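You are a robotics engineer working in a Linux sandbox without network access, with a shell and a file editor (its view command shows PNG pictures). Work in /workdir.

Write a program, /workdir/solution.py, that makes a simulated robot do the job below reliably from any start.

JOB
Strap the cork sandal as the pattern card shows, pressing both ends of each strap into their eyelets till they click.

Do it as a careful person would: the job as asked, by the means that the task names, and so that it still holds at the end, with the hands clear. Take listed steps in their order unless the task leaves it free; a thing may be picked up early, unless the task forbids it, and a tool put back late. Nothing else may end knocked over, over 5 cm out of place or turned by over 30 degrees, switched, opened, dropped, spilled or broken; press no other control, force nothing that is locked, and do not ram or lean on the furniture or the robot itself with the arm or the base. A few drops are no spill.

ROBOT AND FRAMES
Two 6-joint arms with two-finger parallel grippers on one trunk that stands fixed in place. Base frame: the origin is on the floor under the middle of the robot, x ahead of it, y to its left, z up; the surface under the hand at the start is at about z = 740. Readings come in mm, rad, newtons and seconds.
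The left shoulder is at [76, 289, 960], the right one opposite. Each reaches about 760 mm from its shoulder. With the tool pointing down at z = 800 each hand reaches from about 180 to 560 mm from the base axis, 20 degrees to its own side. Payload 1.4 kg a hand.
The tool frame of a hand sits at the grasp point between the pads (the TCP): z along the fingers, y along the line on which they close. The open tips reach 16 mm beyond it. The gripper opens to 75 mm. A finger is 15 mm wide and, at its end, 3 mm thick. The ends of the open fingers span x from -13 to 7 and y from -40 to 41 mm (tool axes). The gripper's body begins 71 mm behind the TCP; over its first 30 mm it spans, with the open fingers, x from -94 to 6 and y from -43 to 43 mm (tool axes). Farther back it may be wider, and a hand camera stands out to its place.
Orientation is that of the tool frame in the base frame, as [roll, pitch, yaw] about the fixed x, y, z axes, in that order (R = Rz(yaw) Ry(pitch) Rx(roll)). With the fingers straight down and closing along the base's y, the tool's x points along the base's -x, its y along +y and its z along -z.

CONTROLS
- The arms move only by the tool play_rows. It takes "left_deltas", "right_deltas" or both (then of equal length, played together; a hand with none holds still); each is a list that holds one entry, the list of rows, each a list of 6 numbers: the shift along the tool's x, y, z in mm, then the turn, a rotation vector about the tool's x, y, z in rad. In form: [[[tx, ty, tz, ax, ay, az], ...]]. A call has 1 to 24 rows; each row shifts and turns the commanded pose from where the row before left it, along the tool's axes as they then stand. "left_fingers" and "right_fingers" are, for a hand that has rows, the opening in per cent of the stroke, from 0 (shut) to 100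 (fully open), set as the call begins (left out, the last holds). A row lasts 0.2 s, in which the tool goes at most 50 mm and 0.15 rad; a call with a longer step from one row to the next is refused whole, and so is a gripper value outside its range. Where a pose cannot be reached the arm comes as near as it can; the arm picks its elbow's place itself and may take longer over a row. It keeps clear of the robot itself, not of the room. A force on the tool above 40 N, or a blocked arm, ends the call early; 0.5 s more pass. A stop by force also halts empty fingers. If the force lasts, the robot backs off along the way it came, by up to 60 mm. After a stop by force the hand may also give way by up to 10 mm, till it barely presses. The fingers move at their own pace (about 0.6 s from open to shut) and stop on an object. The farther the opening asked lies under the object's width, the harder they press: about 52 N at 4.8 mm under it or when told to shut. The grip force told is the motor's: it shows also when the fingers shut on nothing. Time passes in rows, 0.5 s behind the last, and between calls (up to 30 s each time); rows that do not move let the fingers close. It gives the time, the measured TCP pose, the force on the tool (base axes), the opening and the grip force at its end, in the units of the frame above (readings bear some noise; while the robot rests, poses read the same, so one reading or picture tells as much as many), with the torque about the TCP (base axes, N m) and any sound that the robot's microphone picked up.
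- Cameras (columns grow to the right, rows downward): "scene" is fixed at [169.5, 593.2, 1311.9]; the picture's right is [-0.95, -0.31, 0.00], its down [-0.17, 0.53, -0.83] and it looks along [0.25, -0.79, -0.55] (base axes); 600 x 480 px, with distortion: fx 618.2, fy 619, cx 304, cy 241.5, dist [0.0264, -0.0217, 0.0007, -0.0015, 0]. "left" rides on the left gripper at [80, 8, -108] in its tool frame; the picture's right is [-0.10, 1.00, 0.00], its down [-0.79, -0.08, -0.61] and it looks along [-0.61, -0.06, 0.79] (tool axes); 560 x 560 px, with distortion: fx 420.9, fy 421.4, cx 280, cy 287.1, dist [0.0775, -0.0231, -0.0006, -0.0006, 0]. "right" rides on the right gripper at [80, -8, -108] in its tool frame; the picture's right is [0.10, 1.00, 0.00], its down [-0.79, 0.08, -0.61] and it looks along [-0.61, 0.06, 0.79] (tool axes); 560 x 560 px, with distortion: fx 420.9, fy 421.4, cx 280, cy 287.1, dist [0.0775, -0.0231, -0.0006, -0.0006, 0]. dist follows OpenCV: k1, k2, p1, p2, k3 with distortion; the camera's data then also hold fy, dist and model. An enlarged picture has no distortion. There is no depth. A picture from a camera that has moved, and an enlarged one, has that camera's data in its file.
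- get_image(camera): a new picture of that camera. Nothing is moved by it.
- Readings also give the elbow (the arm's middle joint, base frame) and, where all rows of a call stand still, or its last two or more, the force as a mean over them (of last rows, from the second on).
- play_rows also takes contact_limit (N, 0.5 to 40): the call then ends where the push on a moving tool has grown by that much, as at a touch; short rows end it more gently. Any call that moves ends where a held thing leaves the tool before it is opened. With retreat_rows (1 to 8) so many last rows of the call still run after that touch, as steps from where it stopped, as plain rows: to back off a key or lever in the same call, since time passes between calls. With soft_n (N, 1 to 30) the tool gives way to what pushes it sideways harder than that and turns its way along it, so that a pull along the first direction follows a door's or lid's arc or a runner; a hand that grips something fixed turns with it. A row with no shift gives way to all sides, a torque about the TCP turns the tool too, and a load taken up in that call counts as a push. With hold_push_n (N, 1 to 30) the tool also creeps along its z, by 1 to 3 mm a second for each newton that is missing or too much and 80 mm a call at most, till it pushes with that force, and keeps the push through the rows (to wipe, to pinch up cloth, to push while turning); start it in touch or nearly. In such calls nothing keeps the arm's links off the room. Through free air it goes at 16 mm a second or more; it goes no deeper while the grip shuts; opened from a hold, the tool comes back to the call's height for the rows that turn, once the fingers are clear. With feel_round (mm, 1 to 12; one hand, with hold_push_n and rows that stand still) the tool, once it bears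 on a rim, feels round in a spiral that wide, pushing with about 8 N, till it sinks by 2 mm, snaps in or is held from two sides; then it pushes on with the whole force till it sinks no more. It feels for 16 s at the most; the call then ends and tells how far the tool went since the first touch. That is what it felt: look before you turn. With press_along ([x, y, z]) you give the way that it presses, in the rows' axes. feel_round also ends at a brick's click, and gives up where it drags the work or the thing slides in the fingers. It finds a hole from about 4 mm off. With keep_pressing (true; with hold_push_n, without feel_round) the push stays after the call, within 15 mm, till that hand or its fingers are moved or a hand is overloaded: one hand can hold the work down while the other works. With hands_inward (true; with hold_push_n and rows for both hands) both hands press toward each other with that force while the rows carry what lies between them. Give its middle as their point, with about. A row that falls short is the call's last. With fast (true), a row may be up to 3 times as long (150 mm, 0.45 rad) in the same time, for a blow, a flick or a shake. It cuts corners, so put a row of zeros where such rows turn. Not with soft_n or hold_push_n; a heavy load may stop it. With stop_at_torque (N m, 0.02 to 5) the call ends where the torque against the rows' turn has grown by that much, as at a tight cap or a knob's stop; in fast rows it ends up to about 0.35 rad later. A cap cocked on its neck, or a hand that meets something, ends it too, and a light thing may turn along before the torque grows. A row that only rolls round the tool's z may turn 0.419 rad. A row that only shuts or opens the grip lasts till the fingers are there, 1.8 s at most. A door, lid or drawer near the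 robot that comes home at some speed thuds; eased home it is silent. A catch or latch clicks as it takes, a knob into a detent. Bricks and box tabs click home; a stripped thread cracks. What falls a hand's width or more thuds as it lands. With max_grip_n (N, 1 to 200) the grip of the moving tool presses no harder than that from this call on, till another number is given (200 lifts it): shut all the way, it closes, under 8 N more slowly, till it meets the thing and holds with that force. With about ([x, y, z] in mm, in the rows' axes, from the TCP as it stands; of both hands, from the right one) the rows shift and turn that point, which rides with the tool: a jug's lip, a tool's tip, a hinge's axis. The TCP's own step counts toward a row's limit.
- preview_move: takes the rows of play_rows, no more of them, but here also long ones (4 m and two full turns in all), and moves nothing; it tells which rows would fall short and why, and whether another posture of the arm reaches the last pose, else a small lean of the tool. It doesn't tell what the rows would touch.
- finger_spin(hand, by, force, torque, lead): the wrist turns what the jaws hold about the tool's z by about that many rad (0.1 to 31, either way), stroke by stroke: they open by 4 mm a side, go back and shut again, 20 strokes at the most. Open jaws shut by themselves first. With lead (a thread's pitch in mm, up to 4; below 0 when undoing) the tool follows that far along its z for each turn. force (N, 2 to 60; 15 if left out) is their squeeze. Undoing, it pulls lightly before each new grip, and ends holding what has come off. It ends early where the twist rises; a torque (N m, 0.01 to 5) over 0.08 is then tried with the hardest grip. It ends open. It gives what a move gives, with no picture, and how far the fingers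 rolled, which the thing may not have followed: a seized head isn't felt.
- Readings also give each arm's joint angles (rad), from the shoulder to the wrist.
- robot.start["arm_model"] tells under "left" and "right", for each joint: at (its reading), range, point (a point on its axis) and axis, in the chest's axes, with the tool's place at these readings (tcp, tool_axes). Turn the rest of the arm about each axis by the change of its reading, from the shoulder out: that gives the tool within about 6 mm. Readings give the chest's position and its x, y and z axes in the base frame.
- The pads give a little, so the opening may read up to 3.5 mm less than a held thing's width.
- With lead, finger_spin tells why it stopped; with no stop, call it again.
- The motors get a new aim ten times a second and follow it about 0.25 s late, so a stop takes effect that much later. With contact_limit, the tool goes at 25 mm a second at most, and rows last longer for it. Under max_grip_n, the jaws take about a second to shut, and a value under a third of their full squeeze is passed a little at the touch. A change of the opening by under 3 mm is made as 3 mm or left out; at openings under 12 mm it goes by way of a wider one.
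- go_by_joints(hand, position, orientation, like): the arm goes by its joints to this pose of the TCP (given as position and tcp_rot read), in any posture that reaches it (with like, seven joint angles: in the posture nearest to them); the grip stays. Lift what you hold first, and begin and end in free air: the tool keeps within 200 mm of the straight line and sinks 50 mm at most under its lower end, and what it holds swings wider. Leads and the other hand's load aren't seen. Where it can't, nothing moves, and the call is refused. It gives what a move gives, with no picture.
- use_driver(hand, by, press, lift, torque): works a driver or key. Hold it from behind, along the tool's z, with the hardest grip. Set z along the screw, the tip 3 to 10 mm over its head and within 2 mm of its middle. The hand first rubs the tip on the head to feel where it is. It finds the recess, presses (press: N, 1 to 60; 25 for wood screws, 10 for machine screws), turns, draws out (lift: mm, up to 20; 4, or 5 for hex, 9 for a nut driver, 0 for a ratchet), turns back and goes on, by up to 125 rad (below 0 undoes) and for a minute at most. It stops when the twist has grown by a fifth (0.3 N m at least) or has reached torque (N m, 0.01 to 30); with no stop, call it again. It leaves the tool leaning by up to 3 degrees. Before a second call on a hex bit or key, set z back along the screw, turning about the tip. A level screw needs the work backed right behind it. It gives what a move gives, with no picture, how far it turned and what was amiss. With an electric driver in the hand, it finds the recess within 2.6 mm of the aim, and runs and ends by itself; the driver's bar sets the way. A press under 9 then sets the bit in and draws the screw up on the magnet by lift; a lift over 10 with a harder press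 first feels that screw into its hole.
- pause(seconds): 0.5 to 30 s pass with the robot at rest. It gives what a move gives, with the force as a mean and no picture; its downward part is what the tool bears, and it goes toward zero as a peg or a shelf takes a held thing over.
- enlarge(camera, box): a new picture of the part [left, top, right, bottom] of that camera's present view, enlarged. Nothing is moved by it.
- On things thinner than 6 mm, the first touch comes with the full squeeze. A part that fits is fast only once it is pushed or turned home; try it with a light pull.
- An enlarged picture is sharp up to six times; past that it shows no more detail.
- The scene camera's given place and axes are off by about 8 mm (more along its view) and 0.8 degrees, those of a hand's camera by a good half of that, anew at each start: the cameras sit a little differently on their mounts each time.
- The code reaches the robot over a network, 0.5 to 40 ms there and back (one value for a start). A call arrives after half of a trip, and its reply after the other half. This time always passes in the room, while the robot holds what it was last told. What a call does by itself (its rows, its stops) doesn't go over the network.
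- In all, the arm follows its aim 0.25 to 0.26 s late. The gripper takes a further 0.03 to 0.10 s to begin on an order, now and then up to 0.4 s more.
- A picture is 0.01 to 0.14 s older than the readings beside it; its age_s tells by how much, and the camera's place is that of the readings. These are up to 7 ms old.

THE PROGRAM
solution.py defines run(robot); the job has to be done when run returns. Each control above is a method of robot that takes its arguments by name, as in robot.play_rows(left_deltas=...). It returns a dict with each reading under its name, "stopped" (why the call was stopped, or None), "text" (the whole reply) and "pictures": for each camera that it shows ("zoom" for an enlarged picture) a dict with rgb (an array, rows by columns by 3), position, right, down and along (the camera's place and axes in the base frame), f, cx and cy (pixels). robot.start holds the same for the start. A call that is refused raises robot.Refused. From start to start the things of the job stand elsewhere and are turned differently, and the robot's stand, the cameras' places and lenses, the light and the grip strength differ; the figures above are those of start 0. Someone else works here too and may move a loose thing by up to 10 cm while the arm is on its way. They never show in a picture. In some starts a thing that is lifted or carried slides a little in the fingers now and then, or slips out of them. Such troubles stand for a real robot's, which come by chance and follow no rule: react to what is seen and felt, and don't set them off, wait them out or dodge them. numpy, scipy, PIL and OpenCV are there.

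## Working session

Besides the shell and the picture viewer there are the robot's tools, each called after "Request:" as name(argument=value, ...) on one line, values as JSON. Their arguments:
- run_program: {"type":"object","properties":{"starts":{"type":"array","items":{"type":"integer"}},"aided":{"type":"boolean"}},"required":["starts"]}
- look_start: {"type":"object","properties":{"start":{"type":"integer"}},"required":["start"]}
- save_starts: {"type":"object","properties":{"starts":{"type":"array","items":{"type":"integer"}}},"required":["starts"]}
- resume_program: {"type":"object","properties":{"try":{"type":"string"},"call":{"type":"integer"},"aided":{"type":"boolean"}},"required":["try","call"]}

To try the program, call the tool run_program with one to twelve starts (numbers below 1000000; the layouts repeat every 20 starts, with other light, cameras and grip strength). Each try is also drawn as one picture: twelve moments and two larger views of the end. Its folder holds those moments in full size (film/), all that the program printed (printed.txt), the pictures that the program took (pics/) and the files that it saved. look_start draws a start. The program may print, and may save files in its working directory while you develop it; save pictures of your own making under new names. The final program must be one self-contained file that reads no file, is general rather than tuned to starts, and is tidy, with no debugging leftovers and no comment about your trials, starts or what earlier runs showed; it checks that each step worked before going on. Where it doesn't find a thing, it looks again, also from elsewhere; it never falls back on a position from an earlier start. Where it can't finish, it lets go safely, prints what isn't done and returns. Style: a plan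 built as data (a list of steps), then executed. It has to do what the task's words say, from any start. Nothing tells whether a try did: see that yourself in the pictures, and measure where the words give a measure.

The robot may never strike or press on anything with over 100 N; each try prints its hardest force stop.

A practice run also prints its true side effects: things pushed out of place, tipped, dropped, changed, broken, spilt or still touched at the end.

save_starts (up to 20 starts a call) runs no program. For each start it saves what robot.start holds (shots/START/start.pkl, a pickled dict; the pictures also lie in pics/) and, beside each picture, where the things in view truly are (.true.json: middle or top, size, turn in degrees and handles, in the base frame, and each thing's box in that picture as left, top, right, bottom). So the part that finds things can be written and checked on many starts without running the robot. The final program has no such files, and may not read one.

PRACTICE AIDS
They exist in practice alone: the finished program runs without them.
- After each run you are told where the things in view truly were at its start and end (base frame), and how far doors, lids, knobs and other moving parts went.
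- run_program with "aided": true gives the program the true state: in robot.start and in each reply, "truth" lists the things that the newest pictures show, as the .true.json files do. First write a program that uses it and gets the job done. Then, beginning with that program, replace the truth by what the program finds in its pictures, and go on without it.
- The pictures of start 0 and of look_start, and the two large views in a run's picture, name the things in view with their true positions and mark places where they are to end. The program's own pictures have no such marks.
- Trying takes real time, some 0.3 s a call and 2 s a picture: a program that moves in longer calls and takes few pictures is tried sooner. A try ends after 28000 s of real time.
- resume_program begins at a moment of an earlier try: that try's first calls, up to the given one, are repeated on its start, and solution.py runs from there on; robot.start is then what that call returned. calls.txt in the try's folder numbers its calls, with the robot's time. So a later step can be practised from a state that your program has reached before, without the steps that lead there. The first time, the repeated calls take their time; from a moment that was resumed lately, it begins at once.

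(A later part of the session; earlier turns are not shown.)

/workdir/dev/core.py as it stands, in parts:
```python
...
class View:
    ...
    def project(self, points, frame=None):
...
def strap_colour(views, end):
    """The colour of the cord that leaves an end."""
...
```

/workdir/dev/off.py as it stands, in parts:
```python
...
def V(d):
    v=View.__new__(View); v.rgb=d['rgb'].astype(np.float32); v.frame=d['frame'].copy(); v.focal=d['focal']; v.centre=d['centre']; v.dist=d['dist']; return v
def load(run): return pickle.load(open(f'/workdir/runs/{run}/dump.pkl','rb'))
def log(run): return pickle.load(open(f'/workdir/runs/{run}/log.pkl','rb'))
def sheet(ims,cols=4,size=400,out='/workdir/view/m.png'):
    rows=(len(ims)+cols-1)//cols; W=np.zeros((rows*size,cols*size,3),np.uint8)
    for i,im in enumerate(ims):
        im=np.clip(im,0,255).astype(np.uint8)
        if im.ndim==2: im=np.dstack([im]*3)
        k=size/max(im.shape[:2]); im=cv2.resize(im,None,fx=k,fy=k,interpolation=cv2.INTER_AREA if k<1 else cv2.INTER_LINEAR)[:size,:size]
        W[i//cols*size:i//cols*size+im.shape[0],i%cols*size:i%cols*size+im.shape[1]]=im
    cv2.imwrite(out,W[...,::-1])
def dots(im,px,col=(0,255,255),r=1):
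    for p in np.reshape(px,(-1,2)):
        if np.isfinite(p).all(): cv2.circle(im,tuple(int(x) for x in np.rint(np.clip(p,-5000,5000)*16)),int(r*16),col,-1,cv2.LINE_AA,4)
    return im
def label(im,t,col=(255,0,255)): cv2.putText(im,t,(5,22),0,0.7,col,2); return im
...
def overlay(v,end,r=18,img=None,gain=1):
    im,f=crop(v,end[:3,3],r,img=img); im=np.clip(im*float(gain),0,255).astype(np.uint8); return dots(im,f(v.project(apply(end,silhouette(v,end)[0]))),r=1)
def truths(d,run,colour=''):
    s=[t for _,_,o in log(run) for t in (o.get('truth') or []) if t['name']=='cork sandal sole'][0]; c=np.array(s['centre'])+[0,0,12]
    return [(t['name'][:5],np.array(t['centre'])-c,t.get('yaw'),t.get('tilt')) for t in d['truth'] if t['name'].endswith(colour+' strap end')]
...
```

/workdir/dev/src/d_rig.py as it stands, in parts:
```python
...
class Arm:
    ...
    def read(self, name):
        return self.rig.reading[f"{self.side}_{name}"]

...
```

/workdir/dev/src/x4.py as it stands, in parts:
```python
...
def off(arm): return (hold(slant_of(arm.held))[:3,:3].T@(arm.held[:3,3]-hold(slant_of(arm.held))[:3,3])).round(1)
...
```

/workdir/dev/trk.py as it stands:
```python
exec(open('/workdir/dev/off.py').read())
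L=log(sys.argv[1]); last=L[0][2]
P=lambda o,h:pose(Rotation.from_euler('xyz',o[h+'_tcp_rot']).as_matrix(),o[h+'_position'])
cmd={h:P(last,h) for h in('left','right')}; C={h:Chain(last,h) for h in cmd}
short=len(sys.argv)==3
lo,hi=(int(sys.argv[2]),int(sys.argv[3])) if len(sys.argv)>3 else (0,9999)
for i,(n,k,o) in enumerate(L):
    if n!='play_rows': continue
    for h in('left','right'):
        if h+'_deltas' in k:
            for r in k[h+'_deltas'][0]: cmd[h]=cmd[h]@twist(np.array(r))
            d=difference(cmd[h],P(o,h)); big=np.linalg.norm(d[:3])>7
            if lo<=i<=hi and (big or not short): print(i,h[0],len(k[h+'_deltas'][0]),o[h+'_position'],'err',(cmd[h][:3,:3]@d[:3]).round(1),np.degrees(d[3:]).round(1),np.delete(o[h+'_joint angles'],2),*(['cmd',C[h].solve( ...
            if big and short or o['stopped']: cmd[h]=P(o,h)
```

View /workdir/view/m.png

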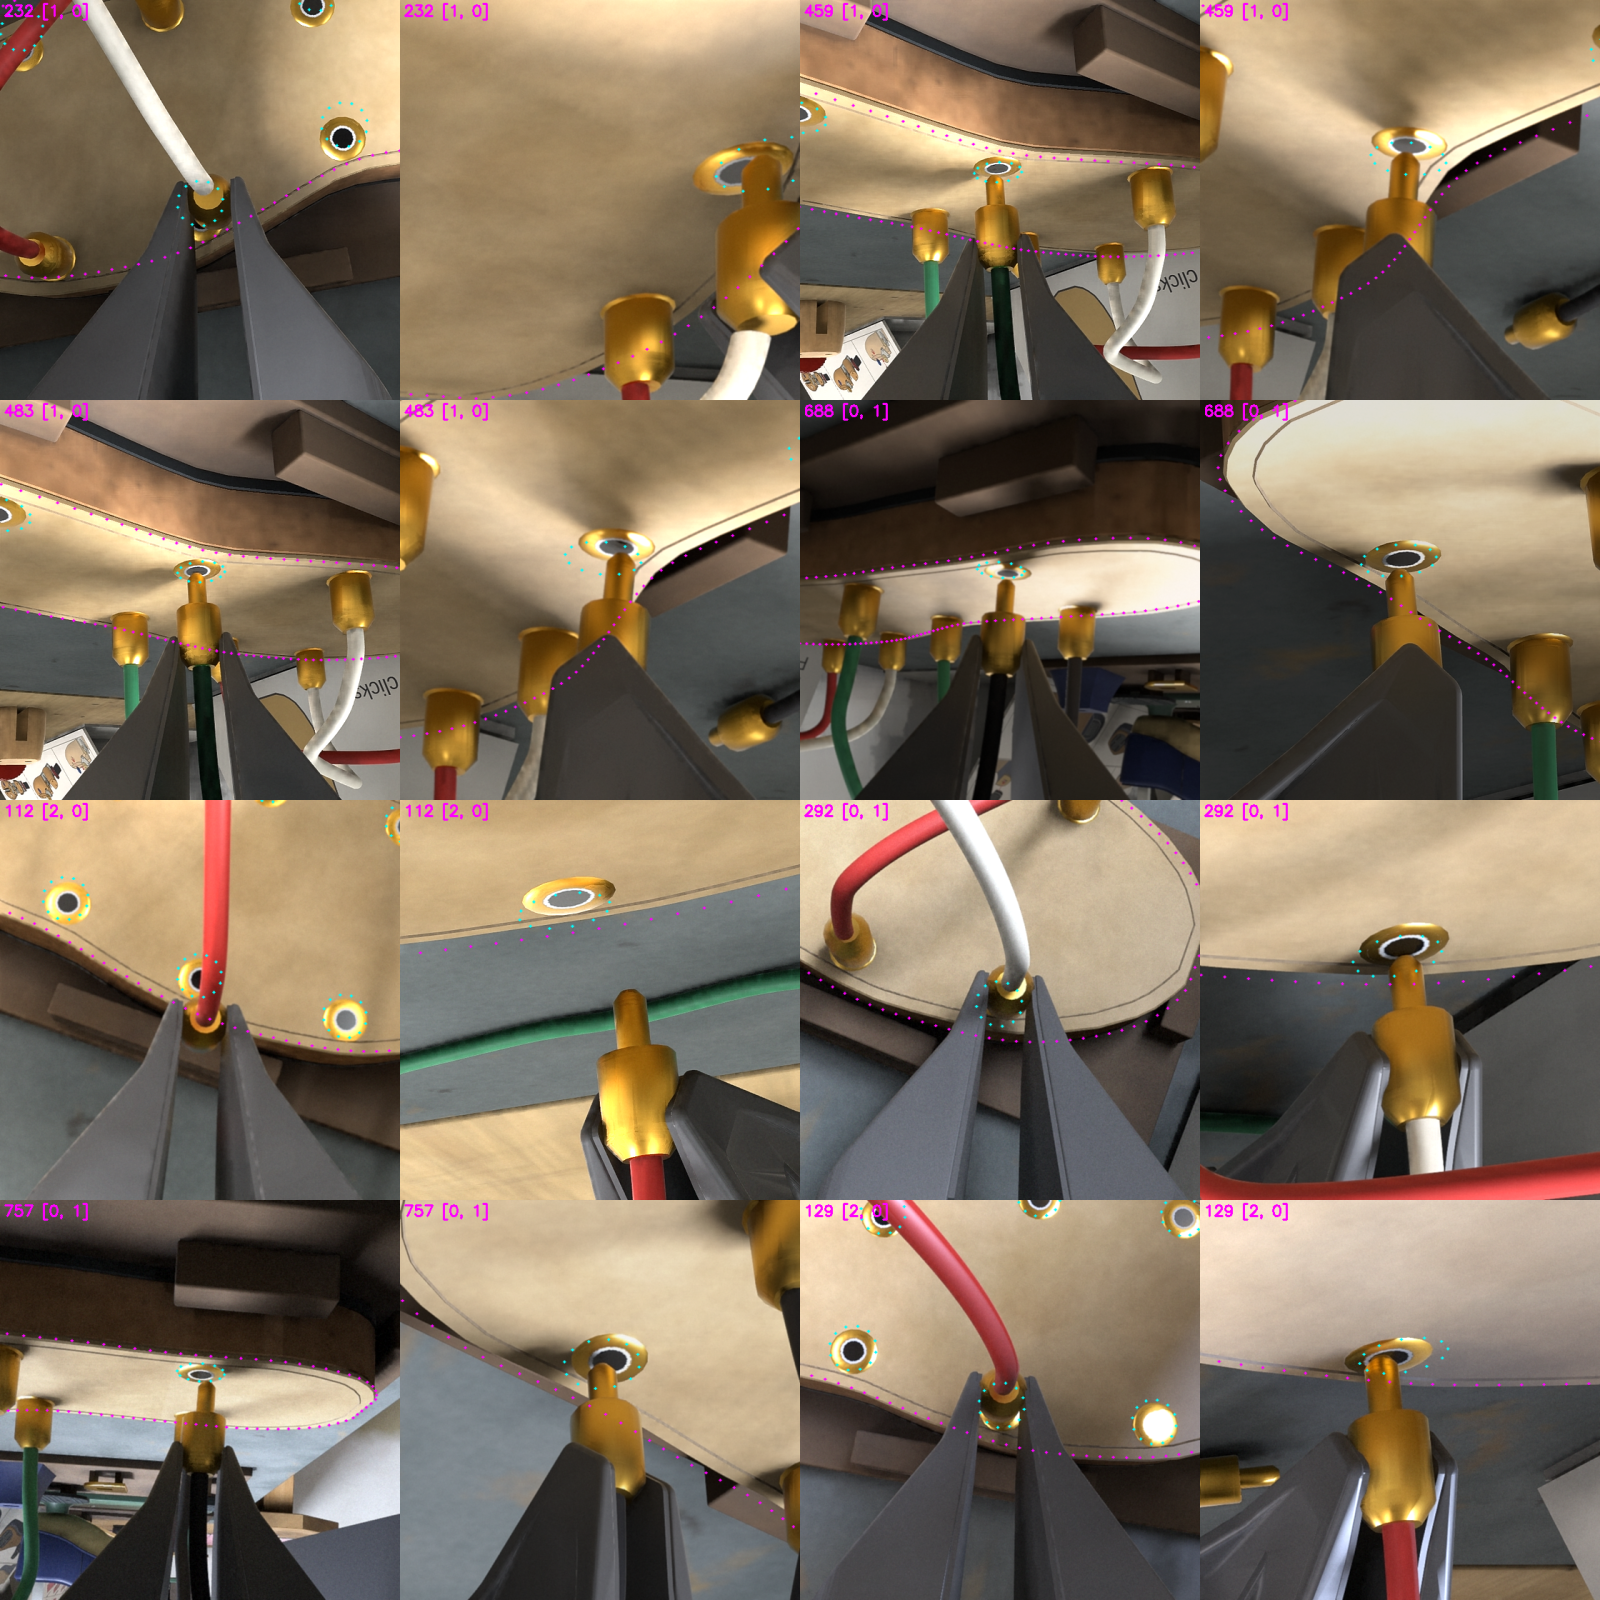

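```bash
cd /workdir && python3 - <<'EOF'
exec(open('/workdir/dev/off.py').read())
D=load('030_start0'); ims=[]
for d in D:
    if d['name']=='find_ends' and 223<d['n']<261:
        v=V(d['args'][0][0]); im=np.clip(v.rgb,0,255).astype(np.uint8)
        print(d['n'],[(strap_colour([v],e),e[:3,3].round().tolist()) for e in d['out']])
        for e in d['out']: dots(im,v.project(e[:3,3]),r=3)
        ims.append(label(im,str(d['n'])))
sheet(ims,4,400)
L=log('030_start9')
for i in (220,221,222): print(i,L[i][0],[l for l in L[i][2]['text'].split('\n') if not l.startswith(('left_','right_','chest','truth'))])
L=log('030_start0')
import collections
print(collections.Counter(o['text'][:130] for n,k,o in L[566:679] if n=='preview_move').most_common(8))
EOF
python3 dev/trk.py 030_start9 219 223 | cut -c1-200;  python3 dev/trk.py 030_start9 570 581 | cut -c1-200; python3 dev/t37.py 030_start0 | cut -c1-200 | tail -8
```

```text
227 [('black', [88.0, 139.0, -29.0]), ('white', [43.0, 150.0, -30.0]), ('red', [71.0, 20.0, -27.0]), ('black', [-127.0, 75.0, -31.0]), ('red', [23.0, -54.0, -24.0])]
230 [('white', [41.0, 149.0, -29.0]), ('black', [86.0, 138.0, -29.0]), ('white', [72.0, 4.0, -24.0]), ('black', [25.0, -62.0, -26.0])]
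233 [('white', [-132.0, 176.0, -32.0]), ('white', [45.0, 149.0, -31.0]), ('black', [90.0, 138.0, -31.0]), ('black', [-124.0, 74.0, -31.0])]
236 [('black', [89.0, 139.0, -31.0]), ('white', [44.0, 150.0, -30.0]), ('white', [-133.0, 177.0, -31.0]), ('red', [78.0, 26.0, -26.0]), ('black', [-127.0, 75.0, -32.0]), ('red', [30.0, -50.0, -25.0])]
239 [('white', [-134.0, 173.0, -31.0]), ('black', [-125.0, 72.0, -29.0]), ('black', [88.0, 139.0, -29.0]), ('black', [83.0, 4.0, -27.0])]
242 [('white', [44.0, 150.0, -30.0]), ('black', [88.0, 140.0, -28.0]), ('red', [76.0, 18.0, -23.0]), ('white', [29.0, -66.0, -23.0])]
248 [('green', [-14.0, -166.0, -30.0]), ('green', [185.0, -176.0, -26.0]), ('red', [26.0, -19.0, -27.0]), ('red', [75.0, 56.0, -24.0]), ('black', [90.0, 142.0, -29.0]), ('white', [45.0, 151.0, -28.0])]
220 play_rows ['t: 261.8', "left joints allow a turn about the tool's z of: [3.84, -0.349]", "right joints allow a turn about the tool's z of: [1.396, -2.793]"]
221 play_rows ['t: 264.1', "left joints allow a turn about the tool's z of: [3.84, -0.349]", "right joints allow a turn about the tool's z of: [1.222, -2.793]"]
222 play_rows ['t: 266.3', "left joints allow a turn about the tool's z of: [3.84, -0.349]", "right joints allow a turn about the tool's z of: [1.222, -2.793]"]
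[('every row is in reach', 6), ("right hand would fall short: row 7, 8, 9, 10, 11, 12 (row 7: the arm would meet the robot's body; short by 31.0 mm and 0.122 rad; ", 6), ("right hand would fall short: row 11, 12, 13, 14, 15, 16 (row 11: the arm would meet the robot's body; short by 32.0 mm and 0.14 ra", 6), ("right hand would fall short: row 5, 6, 7, 8, 9, 10, 11, 12 (row 5: the arm would meet the robot's body; short by 7.0 mm and 0.07 r", 6), ("right hand would fall short: row 5, 6, 7, 8, 9, 10, 11, 12 (row 5: the arm would meet the robot's body; short by 5.0 mm and 0.035 ", 6), ("right hand would fall short: row 11, 12, 13, 14, 15, 16 (row 11: the arm would meet the robot's body; short by 19.0 mm and 0.122 r", 6), ("right hand would fall short: row 6, 7, 8, 9, 10, 11, 12 (row 6: the arm would meet the robot's body; short by 12.0 mm and 0.14 rad", 6), ("right hand would fall short: row 11, 12, 13, 14, 15, 16 (row 11: the arm would meet the robot's body; short by 31.0 mm and 0.157 r", 6)]
219 r 6 [369.0, 0.2, 862.5] err [-0.6 -1.2  0.9] [-0.1  0.3  0.1] [ 0.78  0.57  1.56  0.73  1.52 -0.32] [-2.9, -3.0, -0.1] 10.5 
220 l 11 [474.8, 90.2, 893.1] err [ 2.6 -4.9  5.9] [0.2 1.7 0.8] [0.14 0.76 1.47 0.9  0.75 1.69] [-3.8, -4.4, 2.6] 10.5 
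220 r 11 [459.2, -5.5, 895.0] err [-8.2  8.6 -4.4] [-2.6  2.3 -1. ] [0.74 0.58 1.48 0.57 2.04 0.68] [-2.0, 2.3, -3.6] 10.5 
221 l 1 [475.0, 91.1, 892.9] err [ 5.4 -8.6 11.9] [0.6 3.6 1.4] [0.13 0.76 1.47 0.9  0.75 1.69] [5.9, -5.5, 2.0] 10.5 
221 r 1 [464.5, -7.7, 899.3] err [-10.   16.4  -5.6] [-4.5  3.1 -1.1] [0.73 0.58 1.47 0.57 2.07 0.69] [0.5, 8.1, -0.5] 10.5 
222 l 8 [471.9, 93.4, 814.4] err [  7.2 -14.5  18.2] [1.1 5.5 1.4] [0.13 0.9  1.55 0.67 0.76 1.69] [-1.8, -6.9, 6.3] 10.5 
222 r 8 [466.1, -11.9, 840.9] err [-12.9  22.9  -6. ] [-5.8  3.9 -0.7] [0.73 0.66 1.59 0.38 2.07 0.7 ] [-3.8, 7.6, -1.9] 10.5 
223 l 1 [473.5, 92.8, 809.7] err [  8.9 -16.3  20.2] [1.3 6.5 1.4] [0.13 0.92 1.53 0.68 0.77 1.69] [-1.4, -7.5, 5.6] 10.5 
223 r 1 [466.4, -13.4, 838.9] err [-12.8  24.7  -8.1] [-6.4  4.4 -0.4] [0.73 0.67 1.59 0.38 2.08 0.7 ] [-4.9, 5.1, -2.1] 10.5 
571 r 1 [340.0, -109.5, 914.1] err [-0.1  1.4  1.5] [ 0.3 -0.1  0.1] [ 0.42 -0.15  2.41  0.13  1.19 -0.08] [1.7, 0.8, 0.4] 21.8 
573 r 5 [364.2, -48.7, 887.1] err [0.4 1.9 1.4] [ 0.  -0.5  0.1] [ 0.66  0.21  2.02  0.37  1.4  -0.36] [-5.5, -4.1, -0.9] 21.8 
575 r 5 [368.4, -38.6, 863.1] err [-2.1 -0.3  0.5] [-0.3  0.2  0. ] [ 0.68  0.3   2.01  0.31  1.41 -0.35] [-4.2, -2.9, 0.7] 21.8 
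576 r 1 [371.4, -34.8, 864.7] err [-1.8  1.2  1. ] [-0.2  0.4 -0.1] [ 0.68  0.3   2.    0.31  1.42 -0.35] [-3.2, -2.9, 0.7] 21.8 
578 r 2 [374.2, -30.5, 856.8] err [-1.   1.5  2. ] [ 0.3  0.2 -0. ] [ 0.68  0.33  2.01  0.26  1.42 -0.33] [0.8, -1.1, 2.6] 21.8 
579 r 1 [373.7, -30.4, 855.5] err [-0.5  2.   1.8] [ 0.3 -0.   0. ] [ 0.68  0.33  2.01  0.26  1.41 -0.34] [-0.2, 0.0, 1.7] 21.8 
580 r 2 [374.1, -30.6, 852.2] err [-0.8  0.4  1.6] [ 0.2 -0.   0.2] [ 0.68  0.34  2.01  0.25  1.41 -0.34] [-0.1, -0.2, 2.8] 21.8 
581 r 6 [373.4, -30.3, 851.6] err [-1.5  0.7  1. ] [0.1 0.1 0.1] [ 0.68  0.34  2.01  0.25  1.41 -0.34] [-1.0, -1.5, 0.4] 3.5 
344 ['101', '75', '65', '68'] other pt [ -44.  -55. -195.] 68 own pt [ -2. -14.  16.] 73 [] rel [-56.  -5. 149.] [ 0.59 -0.66  0.46] [0.48 0.75 0.46]
403 ['69', '37', '41', '40', '32', '24'] other pt [ 7. -8. 16.] 24 own pt [-65.  29. -50.] 26 [] rel [-99.  -4. -23.] [0.97 0.1  0.24] [ 0.25 -0.06 -0.97]
480 ['36', '42', '42', '41', '41', '41'] other pt [ -94.  -60. -110.] 41 own pt [-94.  60. -71.] 41 [] rel [-48.   4. 144.] [ 0.24 -0.87  0.43] [0.58 0.49 0.66]
493 ['36', '36', '38', '38'] other pt [-94. -60. -71.] 42 own pt [-35.  24. -25.] 38 [] rel [-39.  14. 150.] [ 0.55 -0.79  0.27] [0.26 0.47 0.84]
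498 ['34', '35', '40', '50'] other pt [-94. -60. -71.] 50 own pt [-65.  29. -50.] 53 [] rel [-33.  22. 101.] [ 0.95 -0.32 -0.04] [0.09 0.13 0.99]
503 ['48', '40', '34', '44'] other pt [-94. -60. -71.] 60 own pt [-94.   0. -71.] 44 [] rel [-45.  15. 150.] [ 0.95 -0.14  0.29] [-0.24  0.28  0.93]
671 ['70', '47', '46', '44', '34', '25'] other pt [ 7.  8. 16.] 25 own pt [-94.   0. -71.] 26 [] rel [-128.   -4.  -39.] [ 0.99 -0.09  0.05] [ 0.05 -0.05 -1.  ]
747 ['205', '133', '66', '41'] other pt [-94.  60. -71.] 49 own pt [-12. -16.   6.] 41 [] rel [-41.  12. 157.] [0.76 0.59 0.27] [-0.01 -0.4   0.92]
```

```bash
cd /workdir && ls runs/030_start9/film && python3 - <<'EOF'
exec(open('/workdir/dev/off.py').read())
import glob
D=load('030_start9'); ims=[]
f=sorted(glob.glob('runs/030_start9/film/*'))
print(f)
ims.append(cv2.imread(f[6])[...,::-1])
for d in D:
    if d['name']=='measure_end' and d['n'] in (225,):
        for v in d['args'][0]: ims.append(label(np.clip(V(v).rgb*1.6,0,255).astype(np.uint8),str(d['n'])))
for d in D:
    if d['name']=='refit' and 565<d['n']<581:
        e=d['out'][0]; t=min(truths(d,'030_start9'),key=lambda t:np.linalg.norm(t[1]-e[:3,3]))
        print(d['n'],d['args'][1][:3,3],e[:3,3],e[:3,2],d['out'][1],t)
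        for v in d['args'][0]: ims.append(label(overlay(V(v),e,r=30,gain=1.6),str(d['n'])))
sheet(ims,4,400)
EOF
```

```text
00_0s.png
01_37s.png
02_71s.png
03_108s.png
04_155s.png
05_217s.png
06_268s.png
07_371s.png
08_509s.png
09_628s.png
10_736s.png
11_824s.png
['runs/030_start9/film/00_0s.png', 'runs/030_start9/film/01_37s.png', 'runs/030_start9/film/02_71s.png', 'runs/030_start9/film/03_108s.png', 'runs/030_start9/film/04_155s.png', 'runs/030_start9/film/05_217s.png', 'runs/030_start9/film/06_268s.png', 'runs/030_start9/film/07_371s.png', 'runs/030_start9/film/08_509s.png', 'runs/030_start9/film/09_628s.png', 'runs/030_start9/film/10_736s.png', 'runs/030_start9/film/11_824s.png']
570 [-81.55 -83.56  65.86] [-80.11 -80.52  66.05] [-0.58 -0.68  0.45] 11.899999999999999 ('black', array([-60., -59.,  64.]), -31.0, 7)
570 [-62.33 -61.14  65.75] [-60.31 -59.42  64.86] [-0.04 -0.12 -0.99] 41.3 ('black', array([-60., -59.,  64.]), -31.0, 7)
570 [-31.2  -45.2   46.94] [-31.43 -45.78  52.07] [-0.77 -0.51 -0.38] 20.299999999999997 ('black', array([-60., -59.,  64.]), -31.0, 7)
570 [-84.74 -92.59  85.01] [-82.53 -87.91  82.53] [-0.38 -0.6   0.71] 7.699999999999999 ('black', array([-60., -59.,  64.]), -31.0, 7)
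570 [-63.7  -84.79  72.56] [-58.58 -82.79  70.2 ] [-0.78 -0.44  0.43] 7.0 ('black', array([-60., -59.,  64.]), -31.0, 7)
574 [-60.92 -60.63  62.76] [-60.65 -58.55  63.53] [-0.04 -0.12 -0.99] 48.3 ('black', array([-60., -59.,  64.]), -31.0, 7)
577 [-61.43 -58.99  62.23] [-61.23 -57.77  63.49] [-0.04 -0.11 -0.99] 53.199999999999996 ('black', array([-60., -59.,  64.]), -31.0, 7)
```

View /workdir/view/m.png

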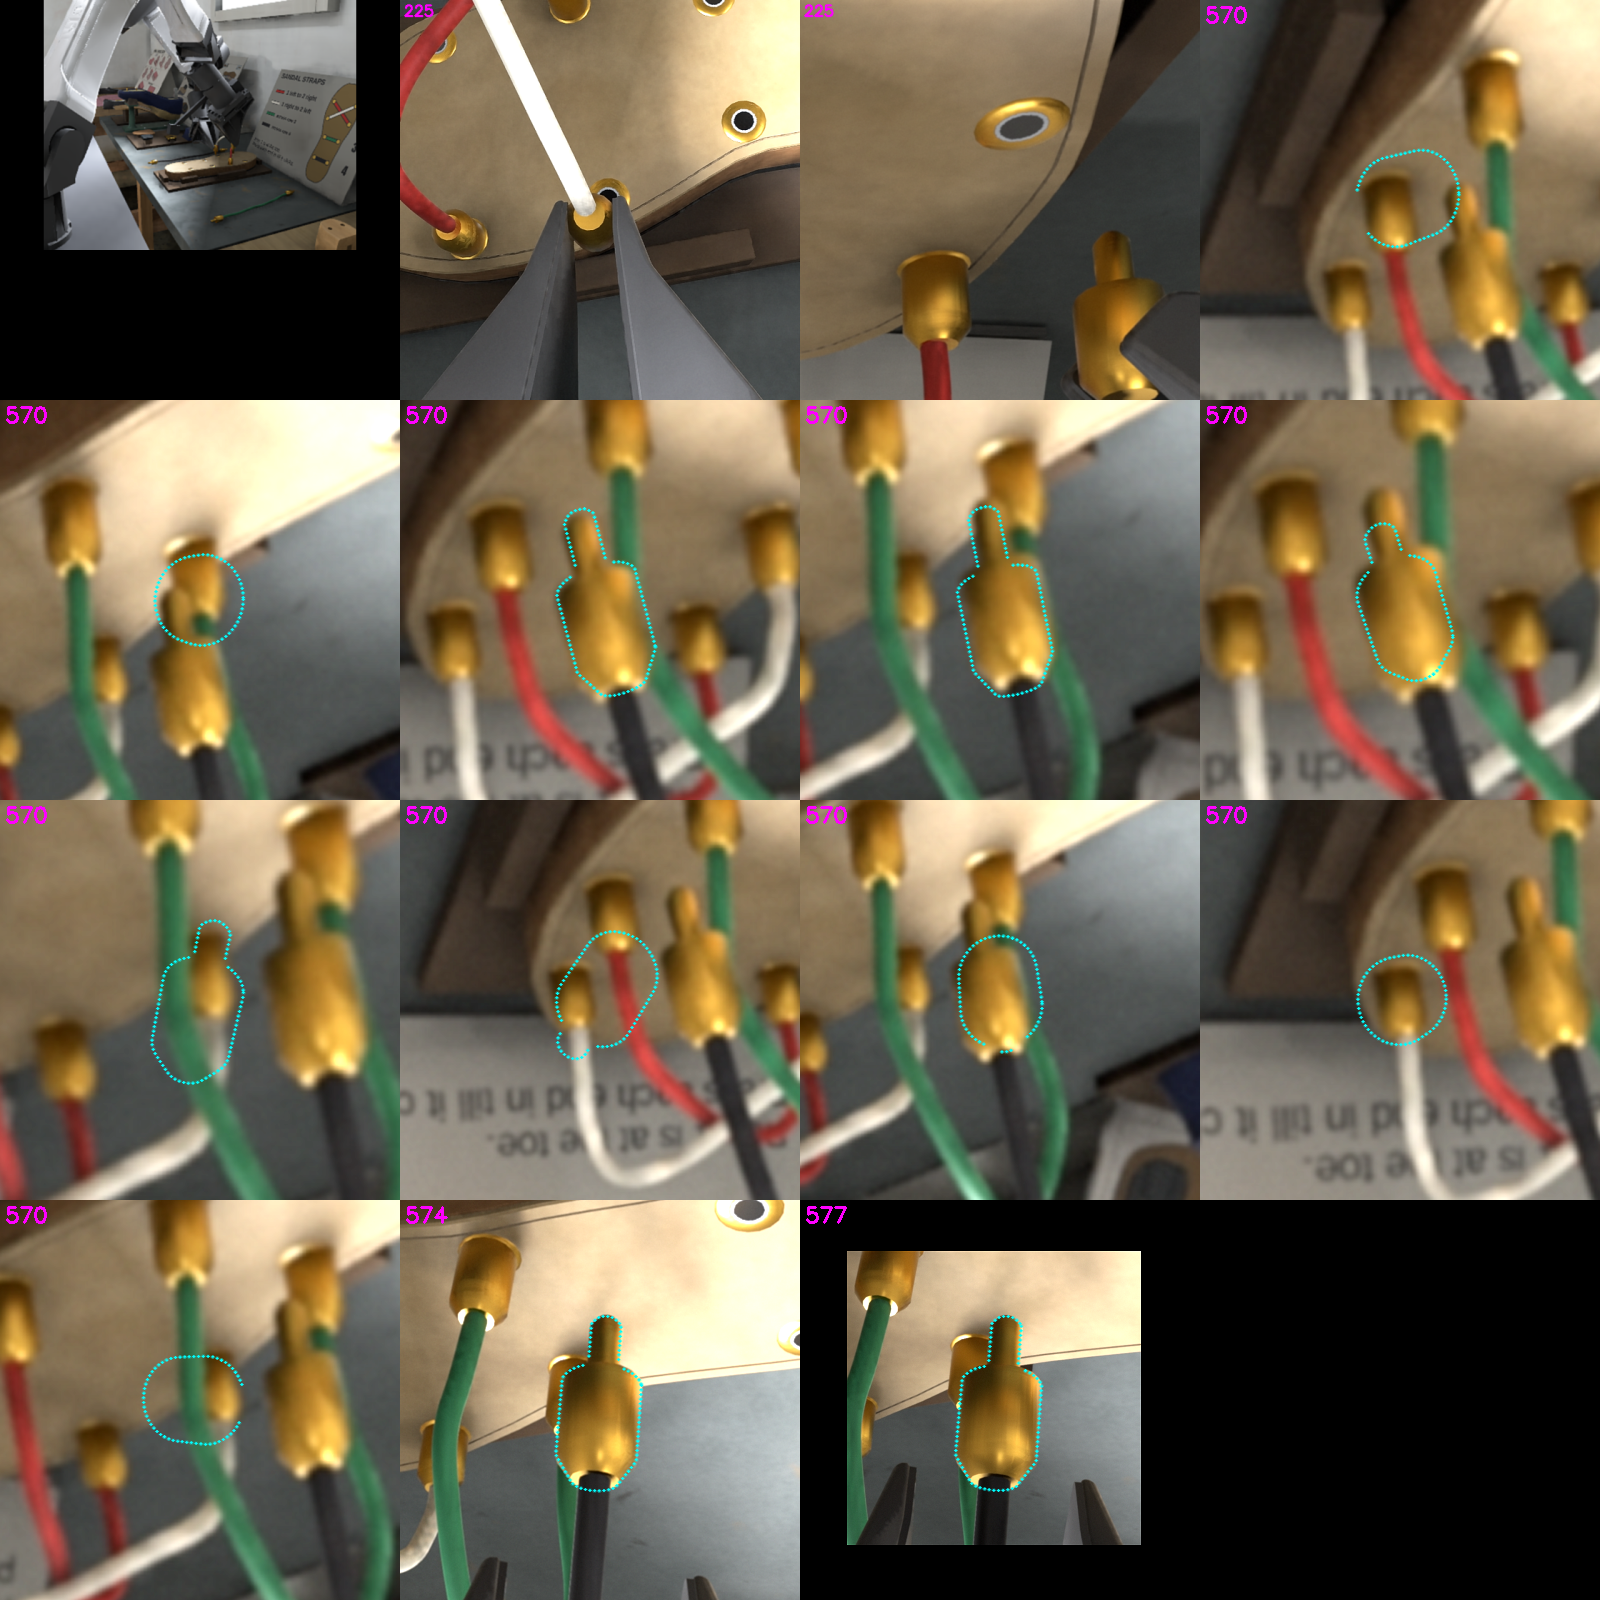

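```bash
cd /workdir && cp solution.py dev/sol_030.py && cat > solution.py <<'EOF'
import numpy as np, cv2
def run(robot):
    ims=[]
    p=robot.get_image(camera='scene')['pictures']['scene']
    R=np.array([p['right'],p['down'],p['along']]); l=R@(np.array([470,40,830.])-np.array(p['position']))
    c=np.array([p['cx'],p['cy']])+p['f']*l[:2]/l[2]
    z=robot.enlarge(camera='scene',box=[int(v) for v in np.r_[np.maximum(c-80,0),c+80]])['pictures']['zoom']['rgb']
    ims=[p['rgb'],z]+[robot.get_image(camera=s)['pictures'][s]['rgb'] for s in ('left','right')]
    ims=[cv2.resize(np.clip(i*1.6,0,255).astype(np.uint8),(600,600)) for i in ims]
    cv2.imwrite('four.png',np.vstack([np.hstack(ims[:2]),np.hstack(ims[2:])])[...,::-1])
EOF
```

```text
(no output)
```

Request:
resume_program(try="runs/030_start9", call=222, aided=true)

```text
start 9: the program ran to its end; ended at 266 s after 4 calls; force stops 0; side effects: sa white strap a is still touched; sa white strap b is still touched; sa white strap is still touched; picture: runs/031_start9/film.png
truly, at the start (base frame, mm): red strap middle [425.0, -52.0, 744.0]; red strap end middle [346.0, -63.0, 746.0], turned -82.0 degrees; red strap end middle [503.0, -41.0, 746.0], turned -82.0 degrees; white strap middle [408.0, 228.0, 744.0]; white strap end middle [322.0, 208.0, 746.0], turned -77.0 degrees; white strap end middle [494.0, 248.0, 746.0], turned -77.0 degrees; green strap middle [437.0, -161.0, 744.0]; green strap end middle [340.0, -177.0, 746.0], turned -80.0 degrees; green strap end middle [533.0, -144.0, 746.0], turned -80.0 degrees; black strap middle [426.0, 159.0, 743.0]; black strap end middle [315.0, 153.0, 746.0], turned -87.0 degrees; black strap end middle [536.0, 165.0, 746.0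], turned -87.0 degrees; heel tip middle [346.0, 314.0, 762.0], turned 180.0 degrees; heel plate middle [424.0, 314.0, 759.0], turned 180.0 degrees; cork sandal sole middle [435.0, 31.0, 760.0], turned 0.0 degrees; cork filler middle [357.0, 402.0, 759.0], turned -180.0 degrees
truly, at the end (base frame, mm): red strap middle [492.0, 32.0, 811.0]; red strap end middle [508.0, 67.0, 775.0], turned -153.0 degrees; red strap end middle [465.0, -2.0, 775.0], turned -156.0 degrees; white strap middle [477.0, 24.0, 851.0]; white strap end middle [465.0, -9.0, 823.0], turned -109.0 degrees; white strap end middle [466.0, 78.0, 805.0], turned 5.0 degrees; green strap middle [437.0, -161.0, 744.0]; green strap end middle [340.0, -177.0, 746.0], turned -80.0 degrees; green strap end middle [533.0, -144.0, 746.0], turned -80.0 degrees; black strap middle [426.0, 159.0, 743.0]; black strap end middle [315.0, 153.0, 746.0], turned -87.0 degrees; black strap end middle [536.0, 165.0, 746.0], turned -87.0 degrees; cork sandal sole middle [435.0, 31.0, 760.0], turned 1.0 degrees; pattern card middle [668.0, -48.0, 860.0], turned -90.0 degrees; block heel middle [499.0, 314.0, 764.0], turned 180.0 degrees; heel plate middle [424.0, 314.0, 759.0], turned 180.0 degrees
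```

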